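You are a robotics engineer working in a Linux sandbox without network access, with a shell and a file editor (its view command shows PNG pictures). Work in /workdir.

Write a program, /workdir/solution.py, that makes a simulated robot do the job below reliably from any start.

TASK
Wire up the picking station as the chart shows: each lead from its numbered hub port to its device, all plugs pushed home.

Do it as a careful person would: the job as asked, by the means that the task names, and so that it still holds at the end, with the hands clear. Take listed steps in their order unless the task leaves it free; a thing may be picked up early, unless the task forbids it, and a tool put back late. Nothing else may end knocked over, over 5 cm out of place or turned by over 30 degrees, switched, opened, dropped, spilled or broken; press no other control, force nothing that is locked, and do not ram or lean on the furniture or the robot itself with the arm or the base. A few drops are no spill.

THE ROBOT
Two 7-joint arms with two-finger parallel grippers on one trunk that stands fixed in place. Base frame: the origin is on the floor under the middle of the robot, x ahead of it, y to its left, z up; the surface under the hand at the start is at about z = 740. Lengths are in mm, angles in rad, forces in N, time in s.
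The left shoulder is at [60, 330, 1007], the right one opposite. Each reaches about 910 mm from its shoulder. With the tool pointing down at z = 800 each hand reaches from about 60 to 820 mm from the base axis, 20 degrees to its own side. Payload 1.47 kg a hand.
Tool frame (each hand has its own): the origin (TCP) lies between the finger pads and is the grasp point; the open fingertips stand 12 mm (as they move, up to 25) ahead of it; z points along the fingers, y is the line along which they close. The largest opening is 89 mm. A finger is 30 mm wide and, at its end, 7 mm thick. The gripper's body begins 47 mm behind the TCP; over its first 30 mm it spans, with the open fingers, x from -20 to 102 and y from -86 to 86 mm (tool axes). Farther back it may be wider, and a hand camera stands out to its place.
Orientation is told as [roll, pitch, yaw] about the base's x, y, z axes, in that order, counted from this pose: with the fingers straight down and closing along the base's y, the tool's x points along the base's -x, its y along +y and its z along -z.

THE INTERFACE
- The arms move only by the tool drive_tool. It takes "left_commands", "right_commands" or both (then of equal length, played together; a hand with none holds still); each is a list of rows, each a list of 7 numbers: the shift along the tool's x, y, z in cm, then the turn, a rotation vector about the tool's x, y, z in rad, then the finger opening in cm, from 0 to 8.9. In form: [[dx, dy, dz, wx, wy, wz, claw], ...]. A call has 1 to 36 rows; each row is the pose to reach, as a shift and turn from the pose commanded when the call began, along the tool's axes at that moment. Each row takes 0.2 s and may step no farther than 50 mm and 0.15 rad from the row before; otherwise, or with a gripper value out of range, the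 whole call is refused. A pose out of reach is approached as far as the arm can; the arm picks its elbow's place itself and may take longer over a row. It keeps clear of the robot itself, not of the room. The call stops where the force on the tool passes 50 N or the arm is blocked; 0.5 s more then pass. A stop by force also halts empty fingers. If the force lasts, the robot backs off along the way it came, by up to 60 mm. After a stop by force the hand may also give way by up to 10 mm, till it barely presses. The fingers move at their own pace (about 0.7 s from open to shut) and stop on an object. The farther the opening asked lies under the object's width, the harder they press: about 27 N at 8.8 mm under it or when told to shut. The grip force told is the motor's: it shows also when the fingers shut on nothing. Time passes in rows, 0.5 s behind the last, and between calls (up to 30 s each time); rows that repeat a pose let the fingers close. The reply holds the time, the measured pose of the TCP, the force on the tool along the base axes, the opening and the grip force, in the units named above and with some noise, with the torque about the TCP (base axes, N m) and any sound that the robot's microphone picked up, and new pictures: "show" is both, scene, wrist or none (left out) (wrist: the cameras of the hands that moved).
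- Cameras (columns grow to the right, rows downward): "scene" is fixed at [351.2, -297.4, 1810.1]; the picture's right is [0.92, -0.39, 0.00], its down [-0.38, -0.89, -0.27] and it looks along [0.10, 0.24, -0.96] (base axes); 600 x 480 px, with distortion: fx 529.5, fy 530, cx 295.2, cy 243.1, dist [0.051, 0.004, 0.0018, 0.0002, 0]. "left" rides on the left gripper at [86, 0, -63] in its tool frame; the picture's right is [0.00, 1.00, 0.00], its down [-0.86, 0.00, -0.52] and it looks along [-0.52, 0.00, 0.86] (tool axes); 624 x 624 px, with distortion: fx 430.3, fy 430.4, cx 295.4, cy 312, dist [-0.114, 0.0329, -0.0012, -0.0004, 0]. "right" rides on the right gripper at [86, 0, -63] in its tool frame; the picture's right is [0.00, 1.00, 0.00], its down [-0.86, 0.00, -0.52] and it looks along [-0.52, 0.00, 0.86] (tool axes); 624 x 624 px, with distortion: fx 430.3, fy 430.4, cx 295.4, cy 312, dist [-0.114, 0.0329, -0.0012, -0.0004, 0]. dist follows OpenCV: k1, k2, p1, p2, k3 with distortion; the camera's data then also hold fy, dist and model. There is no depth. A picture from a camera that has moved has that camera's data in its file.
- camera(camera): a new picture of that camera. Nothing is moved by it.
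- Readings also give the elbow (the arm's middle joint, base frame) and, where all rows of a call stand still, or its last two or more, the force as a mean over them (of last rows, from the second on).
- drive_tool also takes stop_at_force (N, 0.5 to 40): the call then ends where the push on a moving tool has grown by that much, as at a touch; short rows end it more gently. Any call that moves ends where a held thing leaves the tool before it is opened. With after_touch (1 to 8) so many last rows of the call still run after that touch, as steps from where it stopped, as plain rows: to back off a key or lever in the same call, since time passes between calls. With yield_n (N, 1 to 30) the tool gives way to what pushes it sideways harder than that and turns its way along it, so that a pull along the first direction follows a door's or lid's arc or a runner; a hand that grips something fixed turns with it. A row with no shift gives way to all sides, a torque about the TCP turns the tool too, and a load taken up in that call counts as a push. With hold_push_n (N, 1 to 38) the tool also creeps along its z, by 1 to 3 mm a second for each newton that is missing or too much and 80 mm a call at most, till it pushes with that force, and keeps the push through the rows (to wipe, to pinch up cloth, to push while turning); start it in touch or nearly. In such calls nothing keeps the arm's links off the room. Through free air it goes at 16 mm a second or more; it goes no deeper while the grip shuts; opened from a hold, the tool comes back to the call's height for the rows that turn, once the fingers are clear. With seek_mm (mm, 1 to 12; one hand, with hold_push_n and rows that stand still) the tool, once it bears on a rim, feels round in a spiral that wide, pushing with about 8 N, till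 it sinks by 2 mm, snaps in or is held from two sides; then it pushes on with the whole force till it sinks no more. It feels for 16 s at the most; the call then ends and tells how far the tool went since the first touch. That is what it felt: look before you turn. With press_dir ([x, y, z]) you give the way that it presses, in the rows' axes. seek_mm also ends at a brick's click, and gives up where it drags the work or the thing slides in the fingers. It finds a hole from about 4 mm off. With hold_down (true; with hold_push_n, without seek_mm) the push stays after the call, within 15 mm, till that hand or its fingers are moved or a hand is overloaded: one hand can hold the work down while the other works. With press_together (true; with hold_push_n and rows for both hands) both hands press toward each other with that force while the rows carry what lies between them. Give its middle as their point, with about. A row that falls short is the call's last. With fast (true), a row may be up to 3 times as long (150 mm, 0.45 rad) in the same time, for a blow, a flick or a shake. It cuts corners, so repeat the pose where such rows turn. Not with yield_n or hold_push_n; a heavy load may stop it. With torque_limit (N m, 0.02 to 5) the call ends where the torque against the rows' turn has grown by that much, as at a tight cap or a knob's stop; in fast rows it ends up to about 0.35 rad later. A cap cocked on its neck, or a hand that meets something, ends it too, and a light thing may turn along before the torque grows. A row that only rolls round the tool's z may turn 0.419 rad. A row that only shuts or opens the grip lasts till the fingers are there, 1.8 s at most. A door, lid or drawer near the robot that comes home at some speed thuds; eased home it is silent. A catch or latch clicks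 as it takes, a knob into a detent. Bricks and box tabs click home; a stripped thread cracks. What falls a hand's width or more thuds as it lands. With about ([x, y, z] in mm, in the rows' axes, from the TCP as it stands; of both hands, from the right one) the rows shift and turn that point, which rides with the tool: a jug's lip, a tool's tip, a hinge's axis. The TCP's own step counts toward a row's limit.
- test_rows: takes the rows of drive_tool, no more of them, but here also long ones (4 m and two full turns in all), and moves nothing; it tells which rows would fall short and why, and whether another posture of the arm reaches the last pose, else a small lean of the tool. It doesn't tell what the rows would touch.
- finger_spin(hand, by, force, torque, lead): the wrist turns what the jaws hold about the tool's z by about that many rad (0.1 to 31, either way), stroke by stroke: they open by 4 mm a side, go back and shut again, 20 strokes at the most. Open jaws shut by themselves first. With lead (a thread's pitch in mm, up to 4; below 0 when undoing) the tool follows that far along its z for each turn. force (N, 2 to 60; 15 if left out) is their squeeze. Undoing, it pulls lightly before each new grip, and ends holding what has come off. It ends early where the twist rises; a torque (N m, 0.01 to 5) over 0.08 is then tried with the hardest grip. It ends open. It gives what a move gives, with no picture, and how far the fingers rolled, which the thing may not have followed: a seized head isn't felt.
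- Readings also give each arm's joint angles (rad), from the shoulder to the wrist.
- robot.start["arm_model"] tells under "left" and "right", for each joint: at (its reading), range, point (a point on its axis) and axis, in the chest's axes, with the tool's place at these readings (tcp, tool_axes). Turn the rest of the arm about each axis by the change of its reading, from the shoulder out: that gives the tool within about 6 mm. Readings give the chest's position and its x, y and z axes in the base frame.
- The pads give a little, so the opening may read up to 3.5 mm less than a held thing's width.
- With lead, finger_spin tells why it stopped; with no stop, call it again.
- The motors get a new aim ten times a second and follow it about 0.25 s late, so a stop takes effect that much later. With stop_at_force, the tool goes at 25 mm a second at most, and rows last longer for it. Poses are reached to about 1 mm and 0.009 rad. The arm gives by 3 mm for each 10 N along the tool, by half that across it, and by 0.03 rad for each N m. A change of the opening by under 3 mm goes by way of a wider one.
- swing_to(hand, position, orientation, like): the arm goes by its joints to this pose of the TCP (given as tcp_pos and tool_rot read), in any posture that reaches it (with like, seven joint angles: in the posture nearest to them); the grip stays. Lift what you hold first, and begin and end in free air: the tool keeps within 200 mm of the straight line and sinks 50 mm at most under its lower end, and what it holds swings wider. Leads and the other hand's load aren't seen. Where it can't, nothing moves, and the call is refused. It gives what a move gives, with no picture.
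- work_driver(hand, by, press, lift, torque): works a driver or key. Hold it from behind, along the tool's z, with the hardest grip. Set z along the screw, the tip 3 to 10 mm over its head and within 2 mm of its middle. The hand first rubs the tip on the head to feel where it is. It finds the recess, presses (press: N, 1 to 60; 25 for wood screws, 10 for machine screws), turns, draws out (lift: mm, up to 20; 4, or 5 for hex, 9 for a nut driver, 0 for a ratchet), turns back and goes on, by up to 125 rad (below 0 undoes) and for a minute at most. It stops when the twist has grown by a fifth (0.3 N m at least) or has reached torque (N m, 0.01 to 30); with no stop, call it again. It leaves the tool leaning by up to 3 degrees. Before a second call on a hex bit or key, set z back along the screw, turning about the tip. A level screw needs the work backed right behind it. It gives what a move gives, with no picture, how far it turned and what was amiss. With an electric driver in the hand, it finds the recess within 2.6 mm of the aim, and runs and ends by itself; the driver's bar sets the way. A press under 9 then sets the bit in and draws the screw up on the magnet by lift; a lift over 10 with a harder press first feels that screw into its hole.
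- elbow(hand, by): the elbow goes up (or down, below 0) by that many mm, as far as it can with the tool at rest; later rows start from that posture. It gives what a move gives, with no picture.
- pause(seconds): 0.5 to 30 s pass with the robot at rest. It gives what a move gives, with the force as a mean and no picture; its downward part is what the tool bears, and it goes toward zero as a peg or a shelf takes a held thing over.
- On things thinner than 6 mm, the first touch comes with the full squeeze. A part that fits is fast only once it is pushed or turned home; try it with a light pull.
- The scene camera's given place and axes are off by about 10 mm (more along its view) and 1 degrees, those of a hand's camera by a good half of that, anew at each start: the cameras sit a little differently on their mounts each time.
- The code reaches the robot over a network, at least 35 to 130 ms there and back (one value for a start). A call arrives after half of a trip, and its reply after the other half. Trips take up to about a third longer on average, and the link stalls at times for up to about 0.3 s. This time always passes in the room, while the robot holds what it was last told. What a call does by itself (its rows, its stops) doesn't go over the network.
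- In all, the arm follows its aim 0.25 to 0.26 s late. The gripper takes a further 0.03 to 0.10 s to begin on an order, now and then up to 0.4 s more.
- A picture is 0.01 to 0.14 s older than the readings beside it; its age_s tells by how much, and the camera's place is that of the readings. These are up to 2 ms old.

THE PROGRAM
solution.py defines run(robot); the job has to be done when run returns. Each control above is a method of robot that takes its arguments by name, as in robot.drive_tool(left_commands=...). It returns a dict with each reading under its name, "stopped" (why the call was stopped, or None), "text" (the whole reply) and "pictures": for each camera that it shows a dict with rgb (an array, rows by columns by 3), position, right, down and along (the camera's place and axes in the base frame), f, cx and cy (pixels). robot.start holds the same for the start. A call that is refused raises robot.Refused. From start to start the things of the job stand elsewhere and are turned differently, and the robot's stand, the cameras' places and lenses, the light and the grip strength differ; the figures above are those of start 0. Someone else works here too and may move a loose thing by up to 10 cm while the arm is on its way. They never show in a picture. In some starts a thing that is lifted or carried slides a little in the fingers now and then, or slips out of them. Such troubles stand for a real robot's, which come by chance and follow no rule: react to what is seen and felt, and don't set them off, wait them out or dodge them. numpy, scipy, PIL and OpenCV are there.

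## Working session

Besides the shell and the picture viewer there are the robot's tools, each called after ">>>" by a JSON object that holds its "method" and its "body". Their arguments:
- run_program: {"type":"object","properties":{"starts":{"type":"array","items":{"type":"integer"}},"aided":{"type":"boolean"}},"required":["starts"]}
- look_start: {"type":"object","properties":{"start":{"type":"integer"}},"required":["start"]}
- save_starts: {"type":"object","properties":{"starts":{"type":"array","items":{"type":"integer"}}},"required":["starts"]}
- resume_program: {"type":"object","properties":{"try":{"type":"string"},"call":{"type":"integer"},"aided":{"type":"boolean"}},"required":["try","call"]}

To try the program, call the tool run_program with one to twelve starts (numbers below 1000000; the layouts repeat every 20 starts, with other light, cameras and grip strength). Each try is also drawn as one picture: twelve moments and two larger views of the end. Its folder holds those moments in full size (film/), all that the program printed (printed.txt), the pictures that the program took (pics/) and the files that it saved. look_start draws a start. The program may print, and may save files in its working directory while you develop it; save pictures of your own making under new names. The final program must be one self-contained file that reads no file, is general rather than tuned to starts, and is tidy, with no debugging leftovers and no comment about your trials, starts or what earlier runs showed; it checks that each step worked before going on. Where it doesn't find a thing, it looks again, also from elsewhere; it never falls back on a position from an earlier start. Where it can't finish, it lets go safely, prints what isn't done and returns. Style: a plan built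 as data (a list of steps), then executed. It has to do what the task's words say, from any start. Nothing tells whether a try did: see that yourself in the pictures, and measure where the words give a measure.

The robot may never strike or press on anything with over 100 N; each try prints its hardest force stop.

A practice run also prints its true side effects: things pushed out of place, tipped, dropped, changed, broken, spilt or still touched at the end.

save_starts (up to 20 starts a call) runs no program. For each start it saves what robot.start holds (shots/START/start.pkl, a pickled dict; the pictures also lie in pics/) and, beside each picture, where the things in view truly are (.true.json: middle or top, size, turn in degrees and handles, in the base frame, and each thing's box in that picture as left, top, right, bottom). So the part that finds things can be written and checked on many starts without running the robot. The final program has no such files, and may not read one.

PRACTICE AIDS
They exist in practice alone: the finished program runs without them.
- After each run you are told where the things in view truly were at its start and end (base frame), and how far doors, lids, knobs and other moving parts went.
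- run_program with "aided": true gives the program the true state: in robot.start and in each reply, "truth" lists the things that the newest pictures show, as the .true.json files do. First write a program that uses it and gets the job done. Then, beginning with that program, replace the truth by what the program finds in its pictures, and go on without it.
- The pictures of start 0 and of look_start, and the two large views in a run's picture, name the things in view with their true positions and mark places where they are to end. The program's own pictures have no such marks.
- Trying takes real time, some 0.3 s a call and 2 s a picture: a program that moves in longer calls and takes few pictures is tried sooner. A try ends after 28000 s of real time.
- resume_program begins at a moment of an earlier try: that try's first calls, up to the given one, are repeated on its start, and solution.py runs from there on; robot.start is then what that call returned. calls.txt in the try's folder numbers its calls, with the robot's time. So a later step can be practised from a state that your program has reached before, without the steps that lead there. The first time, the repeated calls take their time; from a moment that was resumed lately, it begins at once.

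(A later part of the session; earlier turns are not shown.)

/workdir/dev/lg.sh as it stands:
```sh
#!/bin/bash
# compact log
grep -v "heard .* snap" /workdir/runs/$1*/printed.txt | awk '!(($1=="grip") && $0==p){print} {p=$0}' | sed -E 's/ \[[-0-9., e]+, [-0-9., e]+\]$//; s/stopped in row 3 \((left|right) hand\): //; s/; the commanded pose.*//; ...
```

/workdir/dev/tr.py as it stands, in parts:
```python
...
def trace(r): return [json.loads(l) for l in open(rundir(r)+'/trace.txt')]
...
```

```bash
cd /workdir/dev; python3 tr.py 013_start38 10 26 | cut -c1-200; python3 - <<'E'
from tr import *
for t in trace('013_start38')[9:]: print(t['n'],t['side'],t['joint angles'])
E
```

```text
10 l 5 24.6 [498.4, 102.5, 850.3] [0.353, -0.096, -1.291] F [-0.9, -0.4, -0.4] T [0.02, -0.03, -0.04] w 88.6 el [118.5, 261.6, 1292.3] {'show': 'wrist'} 
11 l 15 28.3 [381.6, 508.8, 1080.3] [0.0, 0.003, 3.142] F [0.5, -0.1, -0.5] T [0.0, -0.02, -0.02] w 88.6 el [-17.6, 548.4, 1196.1] {} 
12 l 0 30.8 [380.4, 510.1, 1080.1] [0.003, -0.002, 3.14] F [0.5, 0.1, -0.7] T [0.01, -0.01, 0.01] w 88.6 el [12.5, 300.9, 1300.2] {'hand': 'left', 'position': [380.0, 510.0, 1080.0], 'orientation': [0
13 r 22 35.8 [455.3, -196.7, 892.6] [0.002, -0.41, -0.347] F [-0.3, 0.7, 1.1] T [0.01, -0.01, -0.02] w 88.6 el [63.2, -373.7, 1300.9] {} 
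14 r 4 37.1 [458.6, -167.0, 840.5] [-0.004, -0.452, -0.094] F [-0.1, 0.3, 0.7] T [-0.01, 0.02, 0.0] w 88.6 el [97.3, -325.1, 1302.4] {'show': 'wrist'} 
15 r 7 39.2 [521.2, -206.9, 869.0] [-0.396, 0.056, -0.192] F [-0.3, -0.8, -0.1] T [0.02, 0.01, -0.01] w 88.6 el [174.5, -221.2, 1260.9] {'show': 'wrist'} 
16 r 6 41.2 [473.5, -398.0, 844.1] [0.0, -0.407, -0.288] F [-0.2, 0.4, 0.8] T [-0.03, -0.02, 0.03] w 88.6 el [73.2, -372.0, 1302.5] {'show': 'wrist'} 
17 r 10 43.8 [501.9, -327.8, 852.9] [0.3, -0.101, -1.092] F [-0.1, 0.0, 0.0] T [0.02, 0.01, -0.03] w 88.6 el [93.4, -356.3, 1301.4] {'show': 'wrist'} 
18 r 5 45.5 [500.8, -194.1, 847.0] [0.422, 0.0, -1.564] F [0.0, -0.3, -0.8] T [0.04, 0.02, 0.01] w 88.6 el [112.5, -317.1, 1303.2] {'show': 'wrist'} 
19 r 23 50.9 [502.4, -170.0, 846.8] [-0.326, 0.002, 1.944] F [-0.1, 0.9, -1.2] T [0.02, 0.0, -0.03] w 88.6 el [120.1, -298.2, 1295.6] {} 
20 r 4 52.2 [503.1, -167.6, 847.3] [-0.419, 0.0, 1.574] F [0.4, 0.0, -0.6] T [-0.02, 0.0, 0.01] w 88.6 el [114.5, -298.4, 1295.7] {'show': 'wrist'} 
21 r 5 53.9 [503.0, -298.4, 850.0] [-0.347, -0.096, 1.311] F [-0.2, 0.2, -0.3] T [-0.02, 0.01, 0.03] w 88.6 el [99.9, -355.6, 1301.6] {'show': 'wrist'} 
22 r 16 58.2 [522.2, -349.3, 1001.6] [0.0, 0.0, 3.142] F [-0.4, -0.5, -0.1] T [-0.02, 0.01, 0.0] w 88.6 el [116.5, -486.2, 1253.1] {'show': 'wrist'} 
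23 r 16 62.2 [517.0, -197.2, 785.3] [-0.002, -0.002, -1.573] F [0.4, -0.5, 0.5] T [-0.01, -0.01, -0.01] w 26.7 el [252.0, -505.1, 1154.6] {} 
24 r 5 63.7 [516.2, -202.1, 873.8] [0.002, -0.002, -1.574] F [0.0, 0.1, -0.2] T [-0.01, 0.01, -0.01] w 26.7 el [223.0, -503.3, 1186.3] {} 
25 r 13 66.9 [379.6, -510.7, 1078.2] [-0.005, 0.002, -3.142] F [-0.2, 0.2, 0.1] T [-0.05, 0.03, -0.01] w 26.7 el [-28.3, -521.9, 1213.1] {} 
26 r 0 69.3 [380.2, -510.2, 1080.0] [0.0, 0.0, -3.142] F [-1.0, 0.4, -0.3] T [-0.01, 0.02, 0.01] w 26.7 el [7.6, -300.9, 1301.5] {'hand': 'right', 'position': [380.0, -510.0, 1080.0], 'orientation': [
10 left [1.323, 0.152, -0.812, 2.407, -0.25, 0.328, 2.627]
11 left [1.051, -0.995, -0.909, 2.019, -0.747, 1.798, 0.23]
12 left [-0.515, -0.372, 0.0, 2.086, 0.002, 1.433, -0.515]
13 right [0.962, -0.257, -0.557, 2.587, -0.777, 0.6, -1.782]
14 right [0.941, -0.058, -0.576, 2.62, -0.969, 0.274, -1.785]
15 right [0.969, 0.403, -0.644, 1.902, -0.082, 1.164, -2.583]
16 right [0.674, -0.157, -0.946, 2.697, -0.787, 0.18, -2.393]
17 right [0.972, -0.103, -1.0, 2.595, -0.082, 0.291, -2.028]
18 right [0.915, 0.01, -0.648, 2.573, -0.581, 0.182, -0.759]
19 right [1.07, 0.054, -0.709, 2.508, 0.14, 0.269, 1.435]
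20 right [1.201, 0.059, -0.862, 2.532, -0.492, 0.197, 2.382]
21 right [1.185, -0.108, -1.166, 2.609, -0.445, 0.236, 2.267]
22 right [1.614, -0.609, -1.363, 1.955, -0.609, 1.372, 0.431]
23 right [2.211, -1.012, -1.787, 2.122, -1.164, 1.126, -0.532]
24 right [2.105, -0.918, -1.578, 2.089, -0.99, 1.26, -0.611]
25 right [0.951, -0.909, -0.913, 2.037, -0.679, 1.723, 0.155]
26 right [-0.517, -0.375, 0.003, 2.089, 0.0, 1.428, -0.515]
```

```bash
cd /workdir/dev; ./lg.sh 013_start23 170 | grep -v "in hand\|gripped" | sed -n 1,150p
```

```text
== find_station () call 0 t 0.0
station 5.9984687849845475
== calibrate () call 0 t 0.0
 swing left [ 379.6 509.2 1079.6 0. 0. 3.14] [ 2.05 0.43 -2.68 2.09 0.19 1.45 -0.69]
calibration [594.24 50.54 739.03 0. 0. -2.3 ] 0.24 [-1.23 6.01 3.16 -1.47 9.22 -9.4 ] [ -2.31 -1.2 4.14 -11.59 -8.83 -9.96]
calibration [594.23 50.44 739.17 0. 0. -1.63] 0.26 [-1.26 5.98 3.01 -1.78 9.14 -9.45] [-2.34 -0.75 4.01 -9.85 -9.17 -9.55]
 table 740.0 [-1.2 0.3 -0.1] [ 514.5 -119.9 765. -0. 0. -1.57]
calibration [593.99 50.63 739.96 0. 0. -2.33] 0.04 [-0.72 6.21 2.42 -2.52 7.8 -9.36] [-2.44 -0.1 3.14 -8.68 -8.05 -7.32]
== wire ('red',) call 25 t 70.1
 swing right [ 380.3 -510.1 1081.6 0. 0.01 -3.14] [ 0.69 -0.69 -0.84 2.06 -0.49 1.58 -0.03]
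 overview #28 re[-54.1, 249.3]h-73m0.12 re[-95.8, 231.9]h-76m0.14
 close #31 re[-53.6, 249.1]h-73m0.12 re[-95.4, 231.7]h-75m0.12
 grip GRIPPER DRIVE left sides (-6.5, 0) 27.0 [534.61 304.7 769.34 -0.2 0. 1.86] 1.9 3.39 True
 pushed [-0.68 -0.07 -0.24 0. -0.01 0. ] [-0.8 -0.8 0.6] snap True
 overview #44 re[-95.9, 231.4]h-76m0.14
 close #47 re[-95.6, 231.8]h-75m0.12
 grip HUB 1 left sides (-6.5, 0) 27.0 [497.19 288.95 767.46 0. 0. 1.84] 1.21 2.78 True
 pushed [ 0.34 -0.65 -0.5 0. -0.01 -0. ] [-0.4 -0.2 0.1] snap True
== wire ('yellow',) call 56 t 141.7
 overview #58 ye[-135.9, -234.7]h70m0.27 ye[-116.4, -231.8]h74m0.28
 close #61 ye[-117.0, -232.0]h71m0.21 ye[-136.3, -234.7]h70m0.22
 grip SIGNAL LAMP right ends (0, -9) 35 [ 484.95 -184.02 775.46 0. 0. 2.81] 2.95 6.95 False
yellow lead: the fingers shut to 0 mm, not on the plug's ends
 overview #71 ye[-134.5, -230.4]h67m0.22 ye[-110.9, -221.3]h72m0.23
 close #74 ye[-110.8, -221.2]h71m0.17 ye[-134.4, -230.3]h66m0.17
 grip HUB 6 right boot (-31, 0) 12 [ 446.44 -207.57 765.96 0. 0. -1.99] 2.02 6.02 False
 lay aside at [ -94.53 -170.16 6.5 ] 1.1513999753183946 0
 overview #88 ye[-90.0, -192.3]h79m0.13 ye[-109.7, -165.0]h68m0.16
 close #91 ye[-90.0, -192.8]h77m0.13 ye[-109.9, -165.2]h66m0.13
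 grip SIGNAL LAMP right sides (-6.5, 0) 27.0 [ 506.16 -153.57 771.46 -0.2 0.17 -1.79] 2.6 4.08 True
 pushed [ 2.12 0.36 -0.23 0. -0.01 0.01] [-0.4 -0.4 -0.1] snap True
 overview #104 ye[-112.4, -174.2]h65m0.14
 close #107 ye[-112.6, -174.6]h64m0.12
 grip HUB 6 right sides (-6.5, 0) 27.0 [ 478.16 -129.38 767.46 0. 0. -2.02] 1.29 2.99 True
 pushed [ 1.92 -0.44 0.2 0.01 -0.01 -0. ] [-1.7 -0.1 -0.6] snap True
== wire ('orange',) call 120 t 273.9
 overview #121 or[-21.1, 73.7]h67m0.22 or[-61.1, 92.2]h69m0.28
 close #125 or[-60.5, 92.6]h65m0.14 or[-20.3, 74.5]h64m0.14
 grip HUB 5 left sides (-6.5, 0) 27.0 [526.79 139.45 769.34 0.2 0. -2. ] 1.99 3.82 True
orange lead: the fingers shut to 19 mm, not on the plug's sides
 overview #134 or[-60.7, 92.6]h66m0.13 or[-20.2, 73.9]h65m0.14
 close #137 or[-60.6, 92.8]h65m0.15 or[-20.1, 74.5]h64m0.17
 grip HUB 5 left sides (-6.5, 0) 27.0 [526.65 139.64 769.34 -0.2 0. 1.14] 2.49 4.32 True
 pushed [ 2.16 -0.8 -1.32 0. 0.02 0. ] [-14.14 2.39 4.4 ] snap False
 overview #149 or[-54.1, 26.1]h58m0.11
 close #152 or[-53.6, 26.8]h58m0.12
 grip WRIST CAMERA right sides (-6.5, 0) 27.0 [530.31 71.01 771.46 0.2 0.17 -2.13] 2.82 4.4 True
orange lead: the right hand did not get to [525.19 70.32 790.78 0.2 0.17 -2.13]: None
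 overview #157 or[-53.8, 26.4]h58m0.11
 close #160 or[-53.8, 26.9]h58m0.12
 grip WRIST CAMERA right sides (-6.5, 0) 27.0 [530.12 71.16 771.46 0.2 0.17 -2.13] 2.82 5.9 True
 swing left [ 380.6 510.2 1079.3 0. 0.01 3.14] [ 0.45 -0.56 -0.72 2.08 -0.35 1.49 -0.17]
orange lead: the right hand did not get to [524.99 70.48 790.78 0.2 0.17 -2.13]: None
 overview #166 or[-53.8, 27.0]h58m0.12
 close #169 or[-53.9, 26.8]h58m0.13
 grip WRIST CAMERA left sides (-6.5, 0) 27.0 [532.74 74.4 769.34 -0.2 0. 1.01] 2.6 6.2 True
 pushed [-4.53 -1.04 -0.04 0.01 0.01 -0. ] [-1.1 1.6 0. ] None True
 sought [ 3.37 0.56 0.96 -0.03 0.07 -0.01] [-8.32 1.8 0.93] snap it sank and bears again, or is held from two sides
== wire ('white',) call 181 t 440.7
 swing left [ 407.2 429.4 1056.5 -0.01 0.01 2.77] [-0.77 -0.46 0.39 2.19 0.18 1.37 -0.82]
 overview #184 wh[-205.1, -115.5]h100m0.16 wh[-248.1, -125.6]h101m0.17
 close #187 wh[-205.8, -115.0]h102m0.11 wh[-249.0, -125.1]h102m0.11
 grip FORCE SENSOR right sides (-6.5, 0) 27.0 [389.23 -70.41 767.46 0. 0. -1.36] 1.14 2.65 True
 pushed [ 3.31 -0.07 0.3 0.01 -0.01 0. ] [-15.86 -1.8 5.88] snap False
 overview #197 wh[-249.3, -125.6]h96m0.16
 close #200 wh[-249.1, -126.4]h97m0.08
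 grip HUB 4 right sides (-6.5, 0) 27.0 [345.46 -81.89 767.46 0. 0. -1.44] 1.01 2.86 True
 pushed [ 2.66 -0.03 0.2 0.01 -0.02 0. ] [-0.6 -0.5 -0.3] snap True
== wire ('green',) call 211 t 526.2
 overview #213 gr[-219.8, 13.2]h-95m0.15 gr[-263.6, 15.3]h-95m0.17
 close #216 gr[-218.8, 12.2]h-93m0.15 gr[-262.6, 14.1]h-94m0.15
 grip ARM LINK left sides (-6.5, 0) 27.0 [375.54 69.57 767.46 0. 0. 1.52] 1.11 2.61 True
 pushed [-0.74 -0.1 0.1 0. -0.01 0. ] [-0.4 -0.6 0.4] snap True
 overview #230 gr[-262.1, 12.1]h-102m0.14
 close #233 gr[-261.4, 11.5]h-101m0.13
 grip HUB 3 left sides (-6.5, 0) 27.0 [333.78 68.87 767.46 0. 0. 1.38] 1.01 2.69 True
 pushed [-0.37 -0.45 -0. 0. -0.01 0. ] [-3.2 1.9 0.3] snap True
== wire ('blue',) call 245 t 612.0
 overview #246 bl[-166.9, 134.8]h-68m0.23 bl[-180.7, 120.5]h-55m0.26
 close #249 bl[-179.6, 120.0]h-58m0.20 bl[-165.9, 135.3]h-70m0.21
 grip BIN CAMERA left boot (-31, 0) 12 [413.9 213.43 767.85 -0.2 0. 1.91] 23.16 27.16 False
 lay aside at [-136.08 215.35 6.5 ] 5.055389424044493 0
blue lead: the left hand did not get to [445.8 293.4 794.4 -0.2 0.01 1.92]: None
 heard 259 pop, pop
 heard 260 thud
 overview #260 bl[-160.6, 144.4]h-52m0.24
 close #263 bl[-159.9, 142.7]h-51m0.21 bl[-146.4, 154.4]h-56m0.29
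 grip HUB 2 left ends (0, -9) 35 [427.51 187.4 775.46 0. 0. -2.45] 2.76 6.76 False
blue lead: the fingers shut to 0 mm, not on the plug's ends
 overview #271 bl[-155.7, 136.0]h-54m0.20 bl[-146.6, 154.8]h-57m0.28
 close #274 bl[-154.6, 134.6]h-52m0.17 bl[-145.9, 154.9]h-56m0.22
 grip BIN CAMERA left boot (-31, 0) 12 [433.04 227.87 767.94 0. -0.17 2.17] 17.68 21.89 False
 lay aside at [-135.99 184.95 6.5 ] 5.31091380616863 0
 overview #286 bl[-130.2, 179.7]h-59m0.15 bl[-159.5, 132.7]h-55m0.15
 close #289 bl[-159.2, 131.9]h-54m0.13 bl[-129.7, 178.7]h-58m0.14
 grip BIN CAMERA left boot (-31, 0) 12 [448.26 255.35 765.96 0. 0. 2.13] 1.99 7.49 False
 lay aside at [-119.74 198.77 6.5 ] 5.271860152884629 0
 overview #301 bl[-114.5, 198.9]h-48m0.15 bl[-159.2, 132.1]h-55m0.16
 close #304 bl[-114.1, 198.7]h-46m0.11
 grip BIN CAMERA left sides (-6.5, 0) 27.0 [475.89 253.68 767.46 0. 0. 2.33] 1.16 2.68 True
 pushed [-0.87 0.42 0.2 0. -0.01 0. ] [-0.9 -0.5 0.1] snap True
 overview #318 bl[-161.9, 132.9]h-52m0.16
 close #321 bl[-161.0, 132.5]h-50m0.11
 grip HUB 2 left sides (-6.5, 0) 27.0 [429.06 187.77 767.46 0. 0. 2.28] 1.07 2.77 True
 pushed [-0.04 0.34 0.1 -0. -0. -0. ] [-2.5 -0.3 0.7] snap True
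== inspect () call 332 t 792.1
 inspect GRIPPER DRIVE 0.0 333
 inspect ARM LINK None 333
 pressed again ARM LINK False [ 0.99 -0.44 -1.56 0. 0. 0. ] [0.12 0.17 0.37]
 inspect BIN CAMERA -0.2 338
 inspect HUB 1 0.2 339
 inspect HUB 3 None 339
 pressed again HUB 3 False [-1.49 -1.04 -1.06 -0. -0. 0. ] [-0.07 0. 0.1 ]
 inspect HUB 2 -0.5 344
 inspect HUB 6 -0.8 346
 inspect HUB 5 -0.2 346
 inspect HUB 4 -0.5 346
 inspect SIGNAL LAMP -0.8 347
 inspect WRIST CAMERA -1.0 347
 inspect FORCE SENSOR -0.8 347
== wire ('red',) call 347 t 819.9
 overview #349 gr[-107.8, 206.0]h-29m0.15 gr[-257.4, 320.1]h79m0.39
 close #352 gr[-107.2, 205.1]h-29m0.10
 grip HUB 3 left sides (-6.5, 0) 27.0 [480.39 265.2 771.46 0.2 0.17 2.63] 4.29 5.98 True
 pushed [-10.45 -0.64 0.22 0. -0.01 -0.01] [-3.3 -0.2 0.7] None True
 sought [ 0.95 0.66 1.92 0.03 -0.05 -0.01] [-8.15 -0.45 1.79] snap it sank and bears again, or is held from two sides
 overview #365 gr[-265.3, 307.8]h122m0.28
 close #368 gr[-262.5, 306.3, 9.0]r-1.55p0.04h118m0.13
 grip ARM LINK left boot (-31, 0) 12 [347.95 327.32 769.42 0. 0.13 -1.08] 2.03 6.03 False
 lay aside at [-222.52 296.38 6.5 ] 2.060646658100173 0
 ! 374 ['stopped in row 19 (left hand): the arm was blocked
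green lead: the left hand did not get to [405.28 325.65 831.71 -1.55 0.01 -1.25]: stopped in row 19 (left hand): the arm was blocked
 ! 375 ['stopped in row 4 (left hand): the arm was blocked (hand on something outside)
 overview #379 gr[-241.7, 308.5]h103m0.20
 close #382 gr[-238.0, 308.0, 10.7]r1.55p0.12h105m0.13
 grip ARM LINK left boot (-31, 0) 12 [364.16 331.03 773.62 0. -0.12 -1.31] 2.42 6.87 False
 lay aside at [-228. 308.03 6.5 ] 1.8348877169682711 0
 ! 390 ['left row 10 (row 10: joint 4, 7 at its end (1 is at the shoulder); short by 2.0 mm and 0.105 rad)']
green lead: the left hand did not get to [355.96 323.95 831.93 1.55 0. -1.31]: None
 ! 393 ["left row 5 (row 5: the arm would meet the robot's body; short by 16.0 mm and 0.0 rad)"]
 ! 394 ["left row 1 (row 1: the arm would meet the robot's body; short by 31.0 mm and 0.0 rad)"]
 swing left [361.6 327.3 843.1 0.67 -0.06 4.98] [ 0.73 -1.12 -1.18 3.16 -1.94 0.83 3.05]
 ! 395 ["left row 1 (row 1: the arm would meet the robot's body; short by 39.0 mm and 0.0 rad)"]
the left hand did not get to [ 361.6 327.3 1000. 0.67 -0.06 4.98]: None
 ! 396 ["left row 1 (row 1: the arm would meet the robot's body; short by 32.0 mm and 0.0 rad)"]
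 overview #396 gr[-219.4, 310.5]h105m0.28
 ! 397 ["left row 1 (row 1: the arm would meet the robot's body; short by 32.0 mm and 0.0 rad)"]
 ! 398 ["left row 1 (row 1: the arm would meet the robot's body; short by 31.0 mm and 0.0 rad)"]
 ! 399 ["left row 1 (row 1: the arm would meet the robot's body; short by 32.0 mm and 0.0 rad)"]
 close #399 gr[-231.7, 315.2, 30.0]r0.97p-0.54h125m0.10
```

```bash
cd /workdir/dev; ./lg.sh 013_start25 170 | grep -v "in hand\|gripped\|  inspect" | sed -n 1,170p
```

```text
== find_station () call 0 t 0.0
station 6.953734439123087
== calibrate () call 0 t 0.0
 swing left [ 381.8 510. 1082.5 0. -0. 3.13] [ 0.81 -0.76 -0.89 2.04 -0.56 1.64 0.04]
calibration [544.96 -50.19 739.45 0. 0. 3.77] 0.18 [ 2.88 0.29 8.34 1.76 -5.52 -4.62] [ -1.23 -6.72 -4.05 -10.11 10.44 -4.72]
calibration [544.96 -50.19 739.45 0. 0. 3.77] 0.18 [ 2.88 0.29 8.34 1.76 -5.52 -4.62] [ -1.23 -6.72 -4.05 -10.11 10.44 -4.72]
 table 740.2 [ 0.5 -1.2 0.4] [ 465.2 -149.5 765.2 0. -0.01 -1.57]
calibration [544.8 -50.18 740.14 0. 0. 1.73] 0.03 [ 3.25 0.52 8.26 0.39 -7. -3.02] [-1.16 -6.02 -5.08 -8.3 9.8 -3.03]
== wire ('red',) call 25 t 66.9
 swing right [ 380.9 -510.3 1079. -0. -0. -3.15] [ 0.73 -0.7 -0.87 2.05 -0.51 1.59 -0. ]
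 overview #28 re[-110.3, 229.5]h-73m0.21 re[-91.3, 236.2]h-80m0.22
 close #31 re[-90.5, 236.1]h-80m0.16 re[-109.9, 229.4]h-72m0.18
 grip GRIPPER DRIVE left boot (-31, 0) 12 [448.51 216.33 766.14 0. 0. 1.75] 2.02 6.02 False
 lay aside at [-100.59 186.16 6.5 ] 4.886891274764599 0
 overview #45 re[-113.0, 221.6]h-64m0.16 re[-106.6, 184.4]h-88m0.20
 close #48 re[-112.8, 221.9]h-63m0.15 re[-105.1, 185.4, 10.0]r0.01p0.23h-91m0.18
 grip GRIPPER DRIVE left sides (-6.5, 0) 27.0 [428.66 177.33 767.64 0. 0. 2.03] 8.08 9.42 True
 pushed [ 0.34 0.42 -0.8 0. -0.01 0. ] [-0.4 1.5 -2.3] snap True
 overview #60 re[-92.7, 199.3]h-81m0.14
 close #63 re[-92.0, 199.9]h-80m0.12
 grip HUB 1 left sides (-6.5, 0) 27.0 [451.32 155.83 767.64 0. 0. 1.75] 1.17 2.72 True
 pushed [ 0.1 0.17 -0.2 -0.01 -0. -0. ] [-1.6 0.2 -0.6] snap True
== wire ('yellow',) call 76 t 170.8
 overview #78 ye[-29.7, -255.1]h96m0.16 ye[-73.3, -259.6]h98m0.18
 close #81 ye[-73.7, -259.7]h96m0.11 ye[-29.9, -255.1]h95m0.12
 grip HUB 6 right sides (-6.5, 0) 27.0 [ 472.25 -316.75 767.64 0. 0. -1.46] 1.12 2.53 True
 pushed [-0.27 0.7 -0.1 -0.01 -0. 0. ] [-1.5 2.2 0.6] snap True
 overview #95 ye[-23.1, -222.0]h2m0.14
 close #98 ye[-23.1, -222.3]h2m0.14
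 grip SIGNAL LAMP right sides (-6.5, 0) 27.0 [ 511.6 -273.35 770.1 0. 0.17 -3.11] 1.61 2.97 True
 pushed [ 0.27 0.67 -0.1 -0. -0.01 0. ] [-1.6 -0.3 -0.4] snap True
== wire ('orange',) call 110 t 244.0
 overview #111 or[-48.3, 84.1]h63m0.29 or[-86.0, 107.1]h65m0.37
 close #115 or[-47.2, 87.3]h61m0.15 or[-85.3, 109.1]h62m0.17
 grip WRIST CAMERA right sides (-6.5, 0) 27.0 [487.68 29.61 771.64 0.2 0.17 -2.08] 2.62 3.96 True
orange lead: the right hand did not get to [482.59 28.65 790.96 0.2 0.17 -2.08]: None
 overview #120 or[-47.1, 87.5]h61m0.13 or[-85.3, 108.9]h63m0.15
 close #123 or[-85.1, 108.5]h62m0.16 or[-46.6, 87.3]h60m0.17
 grip HUB 5 right sides (-6.5, 0) 27.0 [456.46 51.93 767.64 0. 0. -2.06] 1.58 3.08 True
 pushed [-1.26 0.9 0.1 0. -0. 0.01] [-2.3 1.8 0.1] snap True
 overview #139 or[-62.0, 65.4]h60m0.11 or[-127.5, -56.5]h-3m0.47
 close #142 or[-61.3, 65.5]h60m0.11
 grip WRIST CAMERA right sides (-6.5, 0) 27.0 [476.38 2.54 769.39 0. 0.32 -2.1 ] 2.09 3.56 True
 swing left [ 379.5 509.9 1082.3 0. 0.01 3.14] [ 0.45 -0.56 -0.72 2.07 -0.35 1.51 -0.17]
 pushed [-1.06 0.59 0.1 0. -0.01 0. ] [-2.9 1.7 1.7] snap True
== wire ('white',) call 155 t 363.6
 overview #156 wh[-139.1, -230.6]h78m0.12 wh[-251.9, -201.9]h104m0.16
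 close #159 wh[-139.0, -230.2]h80m0.07
 grip FORCE SENSOR right sides (-6.5, 0) 27.0 [ 405.04 -287.63 770.44 0. 0. -1.75] 1.55 2.87 True
 pushed [ 0.95 0.65 -0.2 -0.01 -0.01 0. ] [-2. 2.1 0.2] snap True
 overview #170 wh[-251.2, -201.8]h104m0.18
 close #173 wh[-251.5, -201.0]h105m0.09
 grip HUB 4 right sides (-6.5, 0) 27.0 [ 295.32 -258.56 767.64 0. 0. -1.32] 1.06 2.59 True
 pushed [ 0.5 0.97 0.2 0.01 -0.01 0. ] [-0.6 0.9 0.4] snap True
== wire ('green',) call 185 t 435.9
 overview #187 gr[-201.0, -51.6]h-97m0.12 gr[-232.5, -52.8]h-91m0.13
 close #191 gr[-200.0, -51.7]h-95m0.09 gr[-231.9, -53.0]h-89m0.11
 grip ARM LINK left sides (-6.5, 0) 22 [349.95 -96.61 769.02 0.2 0. 1.48] 2.57 3.99 True
 pushed [-1.82 0.75 -1.27 0. -0.01 -0. ] [ 0.4 -0.7 -2.7] None True
 sought [ 0.38 0.15 -0.87 -0.01 -0.02 0.01] [-7.56 -0.18 -0.98] snap it sank and bears again, or is held from two sides
 overview #207 gr[-225.4, -63.7]h-108m0.15
 close #210 gr[-225.9, -64.4]h-107m0.12
 grip HUB 3 right sides (-6.5, 0) 27.0 [ 320.87 -109.1 767.64 0. 0. -1.86] 1.39 3.0 True
 pushed [ 1.06 0.84 -0.4 0. 0. 0. ] [-0.9 2.6 -0.6] snap True
== wire ('blue',) call 224 t 547.6
 overview #227 bl[-223.7, 173.3]h-97m0.16 bl[-179.9, 158.1]h-104m0.20
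 close #230 bl[-223.9, 173.3]h-96m0.13 bl[-180.2, 158.4]h-104m0.15
 grip BIN CAMERA left boot (-31, 0) 12 [364.58 130.92 771.37 0.2 0.32 -1.81] 4.45 8.45 False
 lay aside at [-140.21 128.29 6.5 ] 4.475932395982827 0
 overview #243 bl[-226.2, 167.5]h-114m0.16 bl[-161.7, 147.9]h-103m0.18
 close #246 bl[-226.8, 166.8]h-113m0.13 bl[-161.4, 147.7]h-105m0.16
 grip BIN CAMERA left sides (-6.5, 0) 22 [381.07 108.53 771.15 -0.2 0.17 1.31] 13.07 14.38 True
blue lead: the fingers shut to 19 mm, not on the plug's sides
 swing left [ 381.9 510.6 1081.7 0. -0. 3.15] [-1.96 1.12 2.25 1.99 -0.84 1.92 0.32]
 overview #257 bl[-164.4, 148.9]h-105m0.14 bl[-226.2, 167.0]h-114m0.15
 close #260 bl[-164.3, 149.4, 8.1]r0.06p0.10h-106m0.11 bl[-226.6, 167.3]h-112m0.12
 grip HUB 2 left sides (-6.5, 0) 27.0 [320.44 122.33 767.64 0. 0. 1.18] 0.86 2.49 True
 pushed [ 0.75 0.37 0.1 -0.01 -0.01 -0. ] [-2.2 1.8 1.6] snap True
 overview #272 bl[-165.2, 148.9]h-105m0.13
 close #275 bl[-164.4, 149.5, 7.9]r0.07p0.07h-106m0.13
 grip BIN CAMERA left ends (0, -9) 35 [370.94 99.08 776.93 -0.07 0. 2.86] 6.01 10.01 False
 lay aside at [-154.22 259.44 6.5 ] 4.433886399176176 0
 overview #288 bl[-109.3, 220.8]h-27m0.10
 close #291 bl[-109.4, 220.6]h-28m0.15
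 grip BIN CAMERA left sides (16, 0) 23 [447.82 168.78 771.25 0.2 0.17 2.66] 9.45 14.95 False
 lay aside at [-99.35 240.63 6.5 ] 5.799192761349093 0
 overview #303 bl[-100.0, 240.2]h-27m0.12
 close #306 bl[-99.2, 240.3]h-27m0.13
 grip BIN CAMERA right sides (16, 0) 23 [459.48 182.19 770.44 0. 0. -0.47] 4.05 11.05 False
 lay aside at [-89.15 240.31 6.5 ] 5.810024973173357 0
 overview #320 bl[-90.2, 239.6]h-27m0.11 bl[-103.5, 246.3]h-27m0.46
 close #323 bl[-89.8, 239.7]h-27m0.11
 grip BIN CAMERA left sides (16, 0) 23 [465.31 183.44 770.1 0. 0.17 2.67] 3.53 12.03 False
 lay aside at [-89.6 339.66 6.5 ] 5.815933129235155 0
== inspect () call 334 t 770.2
 inspect GRIPPER DRIVE 2.8 335
 pressed again GRIPPER DRIVE True [ 1.61 0.62 0.06 -0. -0.01 0. ] [-2.7 3.1 1.6]
 inspect ARM LINK 1.0 341
 inspect HUB 1 0.5 342
 inspect HUB 3 0.5 342
 inspect HUB 2 1.0 342
 inspect HUB 6 -0.8 344
 inspect HUB 5 -0.8 344
 inspect HUB 4 -0.8 344
 inspect SIGNAL LAMP -0.5 345
 inspect WRIST CAMERA -0.8 345
 inspect FORCE SENSOR -0.5 345
== wire ('red',) call 345 t 792.7
 overview #347 bl[-86.2, 318.7]h2m0.19
 close #350 bl[-86.4, 318.3]h2m0.18
 grip BIN CAMERA left sides (-6.5, 0) 27.0 [443.85 267.08 769.39 0. 0.32 -3.11] 9.35 10.66 True
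blue lead: the left hand did not get to [502.07 334.25 840.14 0. 0.32 -3.14]: stopped in row 10 (left hand): the force on the tool changed by as much as was asked
 heard 360 pop
 heard 361 pop, thud
 overview #362 bl[-58.8, 300.7]h-16m0.11
 close #365 re[-110.1, 301.0, 9.3]r0.14p0.16h-110m0.16 bl[-58.7, 300.6]h-16m0.11
 grip BIN CAMERA left sides (16, 0) 23 [493.74 247.53 769.39 0. 0.32 2.86] 3.52 7.52 False
 lay aside at [-88.76 250.7 6.5 ] 6.002324170199352 0
 overview #377 bl[-91.0, 250.4]h-17m0.12
 close #380 re[-140.1, 311.6]h-120m0.11 bl[-89.6, 250.9]h-17m0.12
 grip BIN CAMERA left sides (-6.5, 0) 27.0 [445.03 203.01 768.12 0. 0.17 2.85] 1.34 2.66 True
 pushed [ 0.33 0.31 0.1 -0. -0.01 0. ] [-0.5 -0.1 -0.4] snap True
== inspect () call 392 t 884.2
 inspect GRIPPER DRIVE None 393
 pressed again GRIPPER DRIVE False [-1.74 -1.32 0.06 0. 0. -0. ] [ 0.21 -0.07 -0.09]
 inspect ARM LINK 1.0 398
 inspect BIN CAMERA 0.2 398
 inspect HUB 1 None 399
 pressed again HUB 1 False [ 0.15 1.58 0.36 0. -0. 0. ] [-0.35 -0.07 0.13]
 inspect HUB 3 0.2 404
 inspect HUB 2 0.0 404
 inspect HUB 6 -0.8 406
 inspect HUB 5 -0.8 406
 inspect HUB 4 -0.8 406
 inspect SIGNAL LAMP -0.8 407
 inspect WRIST CAMERA -0.8 407
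 inspect FORCE SENSOR -0.5 407
== wire ('red',) call 407 t 911.1
 overview #409 re[-140.4, 311.7]h-121m0.13
 close #412 re[-140.3, 312.2]h-122m0.10
 grip HUB 1 left sides (-6.5, 0) 27.0 [407.46 266.74 767.64 0. 0. 1.01] 0.92 2.47 True
 pushed [ 1.35 0.87 -0.1 -0.01 -0.01 0. ] [-0.5 -0.7 -0.7] snap True
 overview #424 re[-82.9, 319.7]h49m0.17
 close #427 re[-82.8, 319.7]h47m0.16
 grip GRIPPER DRIVE left sides (-6.5, 0) 27.0 [454.29 261.39 770.1 0. 0.17 -2.32] 12.99 14.33 True
 pushed [-0.67 0.62 -0.1 -0. -0. 0. ] [-1.2 0.2 -0.1] snap True
 heard 439 pop
== wire ('yellow',) call 439 t 982.5
== inspect () call 439 t 982.5
 inspect ARM LINK 0.8 440
 inspect BIN CAMERA None 440
 heard 441 pop
 pressed again BIN CAMERA False [ 0.61 -0.16 0.36 -0.01 0. -0. ] [-0.06 0.03 -0.02]
 inspect GRIPPER DRIVE 0.2 445
 inspect HUB 3 0.5 446
 inspect HUB 2 None 446
 pressed again HUB 2 False [-0.03 1.94 -1.04 0. 0. 0. ] [ 0.01 -0.17 0.07]
 inspect HUB 1 0.2 451
 inspect HUB 6 -0.8 453
 inspect HUB 5 -1.0 453
 inspect HUB 4 -0.5 453
 inspect SIGNAL LAMP -0.2 454
 inspect WRIST CAMERA -0.8 454
 inspect FORCE SENSOR -0.5 454
== park () call 454 t 1009.9
== end () call 455 t 1012.0
Not done: the blue lead is not plugged into HUB 2
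Not done: the blue lead is not plugged into BIN CAMERA
```

```bash
cd /workdir/dev; ./lg.sh 013_start30 170 | grep -v "in hand\|gripped\| inspect" | sed -n 1,150p
```

```text
== find_station () call 0 t 0.0
station 6.998043999117758
== calibrate () call 0 t 0.0
 swing left [ 377.1 509.1 1082.2 0. -0. 3.15] [ 2.05 0.43 -2.69 2.08 0.19 1.46 -0.69]
calibration [595.1 -0.3 739.07 0. 0. 3.45] 0.31 [-5. 6.03 -6.96 10.34 8.66 -8.44] [ 6.73 -1. -5.32 0.93 7.68 0.09]
calibration [595.33 -0.1 739.15 0. 0. 4.6 ] 0.34 [ -4.95 6.14 -7.09 10.77 8.79 -10.09] [ 7.17 -0.16 -5.07 3.44 7.86 -0.73]
 table 740.0 [0.2 0.3 0.3] [ 433.8 -150.9 765. 0. 0. -1.57]
calibration [595.21 -0.08 739.94 0. 0. 2.55] 0.03 [-4.46 6.46 -7.32 9.66 7.77 -7.39] [ 6.95 1.12 -6.69 7.63 7.54 -1.6 ]
== wire ('red',) call 25 t 69.8
 swing right [ 381.4 -510.2 1077.2 0. -0. -3.14] [ 1.93 0.45 -2.59 2.09 0.23 1.45 -0.74]
 overview #28 re[-14.5, 142.9]h-68m0.12 re[-55.2, 126.3]h-70m0.14
 close #31 re[-55.7, 126.7]h-68m0.12 re[-14.9, 143.1]h-67m0.20
 grip HUB 1 left sides (-6.5, 0) 27.0 [532.41 130.71 769.31 -0.2 0. 1.96] 2.06 3.69 True
 pushed [ 0.62 0.33 0.23 -0.01 -0. 0. ] [-1.5 1.2 0.8] snap True
 overview #47 re[-20.9, 135.3]h-30m0.16
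 close #50 re[-21.0, 134.9]h-30m0.30
 grip GRIPPER DRIVE right boot (-31, 0) 12 [548.09 143.99 769.97 0.2 0.17 -0.52] 9.26 13.26 False
red lead: the right hand did not get to [548.97 138.89 789.29 0.2 0.17 -0.52]: None
 overview #55 re[-20.8, 135.4]h-29m0.18
 close #58 re[-20.8, 134.9]h-30m0.31
 grip GRIPPER DRIVE right boot (-31, 0) 12 [545.05 146.49 767.82 0.2 0. -0.53] 7.25 12.52 False
red lead: the right hand did not get to [543.05 143.06 787.43 0.2 0. -0.53]: None
 overview #63 re[-20.7, 135.6]h-30m0.16
 close #66 re[-20.7, 135.0]h-30m0.30
 grip GRIPPER DRIVE right boot (-31, 0) 12 [545.1 146.45 767.82 0.2 0. -0.52] 8.0 14.77 False
red lead: the right hand did not get to [543.11 143.01 787.43 0.2 0. -0.52]: None
 overview #71 re[-20.8, 135.1]h-30m0.17
 overview #72 re[-20.2, 134.8]h-31m0.09
 close #75 re[-21.0, 135.0]h-30m0.29
 grip GRIPPER DRIVE right boot (-31, 0) 12 [544.88 146.54 767.82 0.2 0. -0.53] 8.0 16.27 False
red lead: the right hand did not get to [542.89 143.11 787.43 0.2 0. -0.53]: None
 overview #80 re[-20.8, 135.0]h-29m0.17
 overview #81 re[-20.4, 135.2]h-31m0.10
 overview #83 
 overview #85 
 overview #87 
 overview #88 
 close #92 re[-21.1, 135.3]h-30m0.30
 grip GRIPPER DRIVE right boot (-31, 0) 12 [544.76 146.84 767.82 0.2 0. -0.53] 6.75 16.51 False
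red lead: the right hand did not get to [542.76 143.4 787.43 0.2 0. -0.53]: None
 overview #97 re[-20.9, 135.2]h-30m0.16
 overview #98 re[-20.7, 134.8]h-31m0.11
 overview #100 
 overview #102 
 overview #104 
 overview #105 
 close #109 re[-21.1, 135.3]h-30m0.30
 grip GRIPPER DRIVE right boot (-31, 0) 12 [544.8 146.9 767.82 0.2 0. -0.53] 7.25 18.51 False
 lay aside at [-90.88 215.49 6.5 ] 5.756635921045064 0
== wire ('yellow',) call 122 t 325.1
 overview #123 ye[-84.3, -185.0]h124m0.13 ye[-120.9, -209.6]h125m0.13
 close #126 ye[-121.0, -209.9]h124m0.10 ye[-84.6, -185.2]h124m0.11
 grip HUB 6 right sides (-6.5, 0) 27.0 [ 478.4 -215.71 767.44 0. 0. -0.97] 1.19 2.82 True
 pushed [-1.22 0.45 -0.1 0. -0. -0. ] [-0.9 -0.3 -0.3] snap True
 overview #140 ye[-71.8, -169.2]h19m0.11
 close #143 ye[-71.6, -169.5]h19m0.11
 grip SIGNAL LAMP right sides (-6.5, 0) 27.0 [ 514.11 -173.27 769.9 0. 0.17 -2.8 ] 1.69 3.19 True
yellow lead: the right hand did not get to [ 510.91 -174.39 789.61 0. 0.17 -2.8 ]: None
 overview #147 ye[-71.6, -169.3]h19m0.11
 close #150 ye[-71.4, -169.5]h19m0.14
 grip SIGNAL LAMP right sides (-6.5, 0) 27.0 [ 514.26 -173.22 769.9 0. 0.17 -2.81] 1.69 4.69 True
 pushed [ 0.13 0.36 -0. -0.01 -0.01 -0. ] [-1.7 -0.2 0.2] snap True
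== wire ('orange',) call 163 t 420.3
 overview #164 or[-51.7, 24.0]h97m0.12 or[-95.1, 18.5]h101m0.15
 close #168 or[-95.3, 17.2]h100m0.11 or[-52.2, 22.6]h96m0.11
 grip HUB 5 right sides (-6.5, 0) 27.0 [501.04 10.53 767.44 0. 0. -1.39] 1.6 3.3 True
 pushed [-1.78 0.49 0.2 0.01 -0.01 0. ] [-0.5 0.4 -0.5] snap True
 overview #182 or[-56.6, 19.1]h69m0.12
 close #185 or[-55.8, 19.3]h69m0.13
 grip WRIST CAMERA right sides (-6.5, 0) 27.0 [532.69 14.85 769.31 0.2 0. -1.94] 2.33 3.87 True
 pushed [-1.59 0.1 -1.37 0. -0.01 0.01] [ 0. 0.9 -0.4] snap True
== wire ('white',) call 200 t 518.5
 overview #201 wh[-191.9, -250.7]h86m0.12 wh[-235.3, -248.9]h85m0.15
 close #204 wh[-192.6, -250.2]h88m0.07 wh[-236.1, -248.6]h87m0.09
 grip FORCE SENSOR right sides (-6.5, 0) 27.0 [ 403. -257.33 767.44 0. 0. -1.6 ] 0.92 2.41 True
 pushed [-0.38 0.38 -0.2 -0. -0.01 -0. ] [-2.6 -0.2 2.2] snap True
 overview #218 wh[-235.3, -246.2]h97m0.17
 close #221 wh[-235.6, -245.5]h98m0.08
 grip HUB 4 right sides (-6.5, 0) 27.0 [ 361.18 -252.84 767.44 0. 0. -1.42] 0.78 2.55 True
 pushed [-0.27 0.56 -0.3 0. -0.01 0. ] [-1.7 0.2 -1.2] snap True
== wire ('green',) call 233 t 599.7
 overview #235 gr[-248.0, -62.7]h-98m0.18 gr[-203.8, -65.0]h-96m0.19
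 close #239 gr[-203.3, -64.4]h-94m0.11 gr[-247.3, -62.0]h-94m0.14
 grip ARM LINK left sides (-6.5, 0) 27.0 [392.52 -58.66 767.44 0. 0. 1.5 ] 1.45 2.99 True
 pushed [ 0.03 0.54 0.4 -0. -0.01 0. ] [0.4 1. 0.6] snap True
 swing left [ 380.8 511.6 1077.9 0.01 0. 3.14] [-1.52 -0.56 0.75 2.07 0.38 1.51 -0.88]
 overview #258 gr[-244.4, -62.3]h-111m0.16
 close #261 gr[-244.7, -63.0]h-109m0.11
 grip HUB 3 left sides (-6.5, 0) 27.0 [352.83 -57.49 767.44 0. 0. 1.23] 1.37 3.13 True
 pushed [-0.94 0.13 0.3 -0. -0.01 -0. ] [ 0.1 -0.4 -0.6] snap True
== wire ('blue',) call 273 t 710.9
 overview #274 bl[-253.9, 173.6]h-110m0.17 bl[-209.4, 160.6]h-110m0.17
 close #277 bl[-210.0, 161.3]h-108m0.12 bl[-254.8, 173.8]h-107m0.13
 grip BIN CAMERA left sides (-6.5, 0) 27.0 [386.87 167.25 770.24 0. 0. 1.25] 8.85 10.35 True
 ! 283 ['stopped in row 7 (left hand): the held thing left the tool
blue lead: the left hand did not get to [559.7 385.19 839.94 0. -0. -3.14]: stopped in row 7 (left hand): the held thing left the tool
 overview #288 bl[-179.6, 157.5]h-90m0.14 bl[-254.0, 174.0]h-109m0.19
 close #291 bl[-178.8, 158.3, 8.3]r0.22p-0.05h-89m0.10
 grip BIN CAMERA left sides (-6.5, 0) 22 [424.35 165.8 771.06 0.35 0.05 1.58] 5.67 7.18 True
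blue lead: the fingers shut to 0 mm, not on the plug's sides
 overview #300 bl[-254.0, 173.9]h-110m0.16 bl[-202.8, 157.9]h-107m0.22
 close #303 bl[-254.4, 174.4]h-107m0.13 bl[-203.2, 158.3]h-103m0.14
 grip HUB 2 left sides (-6.5, 0) 27.0 [342.27 180.23 767.44 0. 0. 1.27] 0.81 2.51 True
blue lead: the left hand did not get to [342.27 180.23 787.44 0. 0. 1.27]: None
 overview #307 bl[-253.7, 173.7]h-109m0.18 bl[-202.9, 158.0]h-107m0.21
 close #310 bl[-254.5, 174.3]h-107m0.13 bl[-203.2, 158.0]h-104m0.14
 grip HUB 2 left sides (-6.5, 0) 27.0 [342.18 180.13 767.44 0. 0. -1.87] 1.31 3.0 True
 pushed [-0.14 -0.43 0.2 0.01 0. -0. ] [-0.8 0.6 -0.4] snap True
 overview #328 bl[-198.6, 130.0]h-127m0.22
 close #331 bl[-197.3, 131.5, 9.4]r0.50p-0.00h-128m0.15
 grip BIN CAMERA left boot (-31, 0) 12 [405.22 155.11 771.96 0.35 0.32 -2.24] 17.32 21.32 False
blue lead: the left hand did not get to [396.22 154.77 789.82 0.35 0.32 -2.24]: None
 overview #336 bl[-198.8, 130.2]h-127m0.22
 close #339 bl[-197.2, 131.7, 10.3]r-0.73p-0.02h-128m0.15
 grip BIN CAMERA left boot (-31, 0) 12 [408.96 158. 770.57 -0.35 -0.15 0.9 ] 19.39 23.53 False
blue lead: the fingers shut to 0 mm, not on the plug's boot
 overview #350 bl[-192.5, 113.4]h-135m0.33
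 close #353 bl[-189.0, 117.2, 14.2]r1.27p-0.25h-133m0.09
 grip BIN CAMERA left sides (-6.5, 0) 22 [414.13 125.86 775.62 0. 0.25 0.83] 8.36 9.89 True
 lay aside at [-178.8 187.21 6.5 ] 3.9700219696563566 0.8
 swing left [ 379.7 511.4 1085.4 0. 0.01 3.14] [-2.18 0.91 2.24 2.02 -0.68 1.74 0.16]
== wire ('red',) call 372 t 958.2
 overview #374 re[-22.0, 243.5]h33m0.11
 close #377 re[-21.5, 242.9]h32m0.11
 grip GRIPPER DRIVE left boot (-31, 0) 12 [547.63 232.86 769.97 -0.2 0.17 0.56] 53.51 57.51 False
 lay aside at [-91.46 263.06 6.5 ] 0.556992388729072 0
 overview #391 re[-92.5, 262.5]h42m0.14
 close #394 re[-91.9, 262.5]h41m0.12
 grip GRIPPER DRIVE left sides (-6.5, 0) 27.0 [494.96 255.7 767.92 0. 0.17 -2.42] 1.51 3.0 True
 pushed [-0.3 0.18 -0.2 -0. -0. -0. ] [-2. -0.1 3.4] snap True
== wire ('yellow',) call 408 t 1030.6
 overview #409 bl[-219.6, 217.0]h154m0.34
 overview #410 bl[-220.7, 214.2]h162m0.35
 overview #411 bl[-219.9, 218.3]h152m0.33
 overview #412 bl[-218.5, 213.5]h158m0.19
 close #415 bl[-217.9, 216.0, 8.6]r1.53p0.02h155m0.14
 grip BIN CAMERA left boot (-31, 0) 12 [402.86 199.59 768.37 -0.2 0.02 2.71] 12.63 16.63 False
 lay aside at [-217.91 216.05 6.5 ] 1.5025460515984284 0
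blue lead: the left hand did not get to [354.56 185.53 843.51 -1.72 0. 1.51]: None
 ! 426 ['left row 3 (row 3: joint 4 at its end (1 is at the shoulder); short by 14.0 mm and 0.087 rad)']
 swing left [356.9 226.4 898.1 -1.51 -0. 1.7 ] [-1.84 0.24 2.98 3.16 -1.86 1.49 1.35]
 ! 427 ['left row 1 (row 1: joint 3, 4 at its end (1 is at the shoulder); short by 31.0 mm and 0.0 rad)']
the left hand did not get to [ 356.9 226.4 1000. -1.52 -0. 1.7 ]: None
 overview #428 bl[-224.3, 173.0]h175m0.16
 close #431 bl[-224.7, 173.9]h174m0.11
 grip BIN CAMERA left sides (-6.5, 0) 27.0 [372.82 173.47 767.92 0. 0.17 3.05] 1.67 5.68 False
blue lead: the left hand did not get to [369.45 173.8 787.63 0. 0.17 3.05]: None
 swing left [ 379.1 510.4 1078.5 0. 0. 3.14] [-2.27 0.83 2.24 2.05 -0.62 1.67 0.1 ]
 overview #436 bl[-224.1, 173.1]h174m0.14
 close #439 bl[-224.8, 174.0]h174m0.11
```

```bash
cd /workdir/dev; python3 tr.py pics 013_start23 470 28 213 230 246 247 249 253 260 263 271 286 318; python3 tr.py 013_start23 250 260 | cut -c1-250
```

```text
250 l 6 623.4 [410.9, 211.3, 788.4] [-0.202, 0.002, 1.913] F [-0.4, -0.3, -0.8] T [0.02, 0.02, -0.01] w 11.8 el [103.8, 313.9, 1298.5] {} 
251 l 2 624.4 [410.3, 212.2, 788.6] [-0.202, 0.002, 1.913] F [0.1, 0.1, -0.1] T [0.03, 0.02, 0.0] w 11.8 el [103.8, 313.9, 1298.5] {} 
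252 l 2 625.4 [410.4, 212.0, 787.8] [-0.202, 0.002, 1.913] F [0.6, -1.5, 1.1] T [0.0, -0.01, 0.04] w 11.8 el [104.8, 313.4, 1299.1] {} 
253 l 6 627.3 [414.4, 213.2, 771.0] [-0.206, 0.004, 1.913] F [-0.7, 0.0, 3.0] T [-0.02, 0.0, -0.02] w 11.8 el [126.1, 313.0, 1297.3] {'stop_at_force': 6} stopped in row 6 (left hand): the force on the tool changed 
254 l 2 628.3 [414.4, 213.2, 770.1] [-0.206, 0.0, 1.915] F [-1.1, 1.3, 8.4] T [-0.04, -0.03, -0.06] w 11.8 el [128.1, 313.2, 1294.4] {} 
255 l 2 629.3 [414.5, 213.2, 769.7] [-0.199, 0.0, 1.915] F [-2.8, 2.6, 12.5] T [-0.02, 0.05, -0.01] w 11.8 el [128.1, 313.2, 1294.4] {} 
256 l 2 630.5 [415.8, 213.4, 769.4] [-0.199, 0.006, 1.918] F [0.4, 0.4, 11.4] T [-0.02, -0.04, 0.02] w 6.7 el [133.1, 313.1, 1295.4] {'show': 'wrist'} 
257 l 9 636.0 [445.9, 293.1, 790.4] [-0.192, 0.0, 1.913] F [0.9, -2.2, 0.1] T [-0.04, -0.02, 0.02] w 2.4 el [116.1, 325.4, 1300.2] {'stop_at_force': 6} 
258 l 5 637.6 [444.3, 292.8, 875.4] [-0.194, 0.006, 1.911] F [1.5, -4.4, -1.2] T [-0.11, -0.08, 0.0] w 2.4 el [34.2, 328.2, 1303.3] {} 
259 l 10 640.2 [377.5, 509.7, 1082.5] [-0.002, 0.002, -3.138] F [0.1, 0.8, 0.2] T [-0.02, 0.03, 0.04] w 2.4 el [-2.9, 314.1, 1298.5] {} 
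260 l 11 643.7 [524.4, 188.0, 999.1] [-0.002, 0.001, -3.141] F [-0.3, -0.3, -0.1] T [0.02, -0.01, 0.02] w 88.3 el [121.0, 315.9, 1298.4] {'show': 'wrist'} 
```

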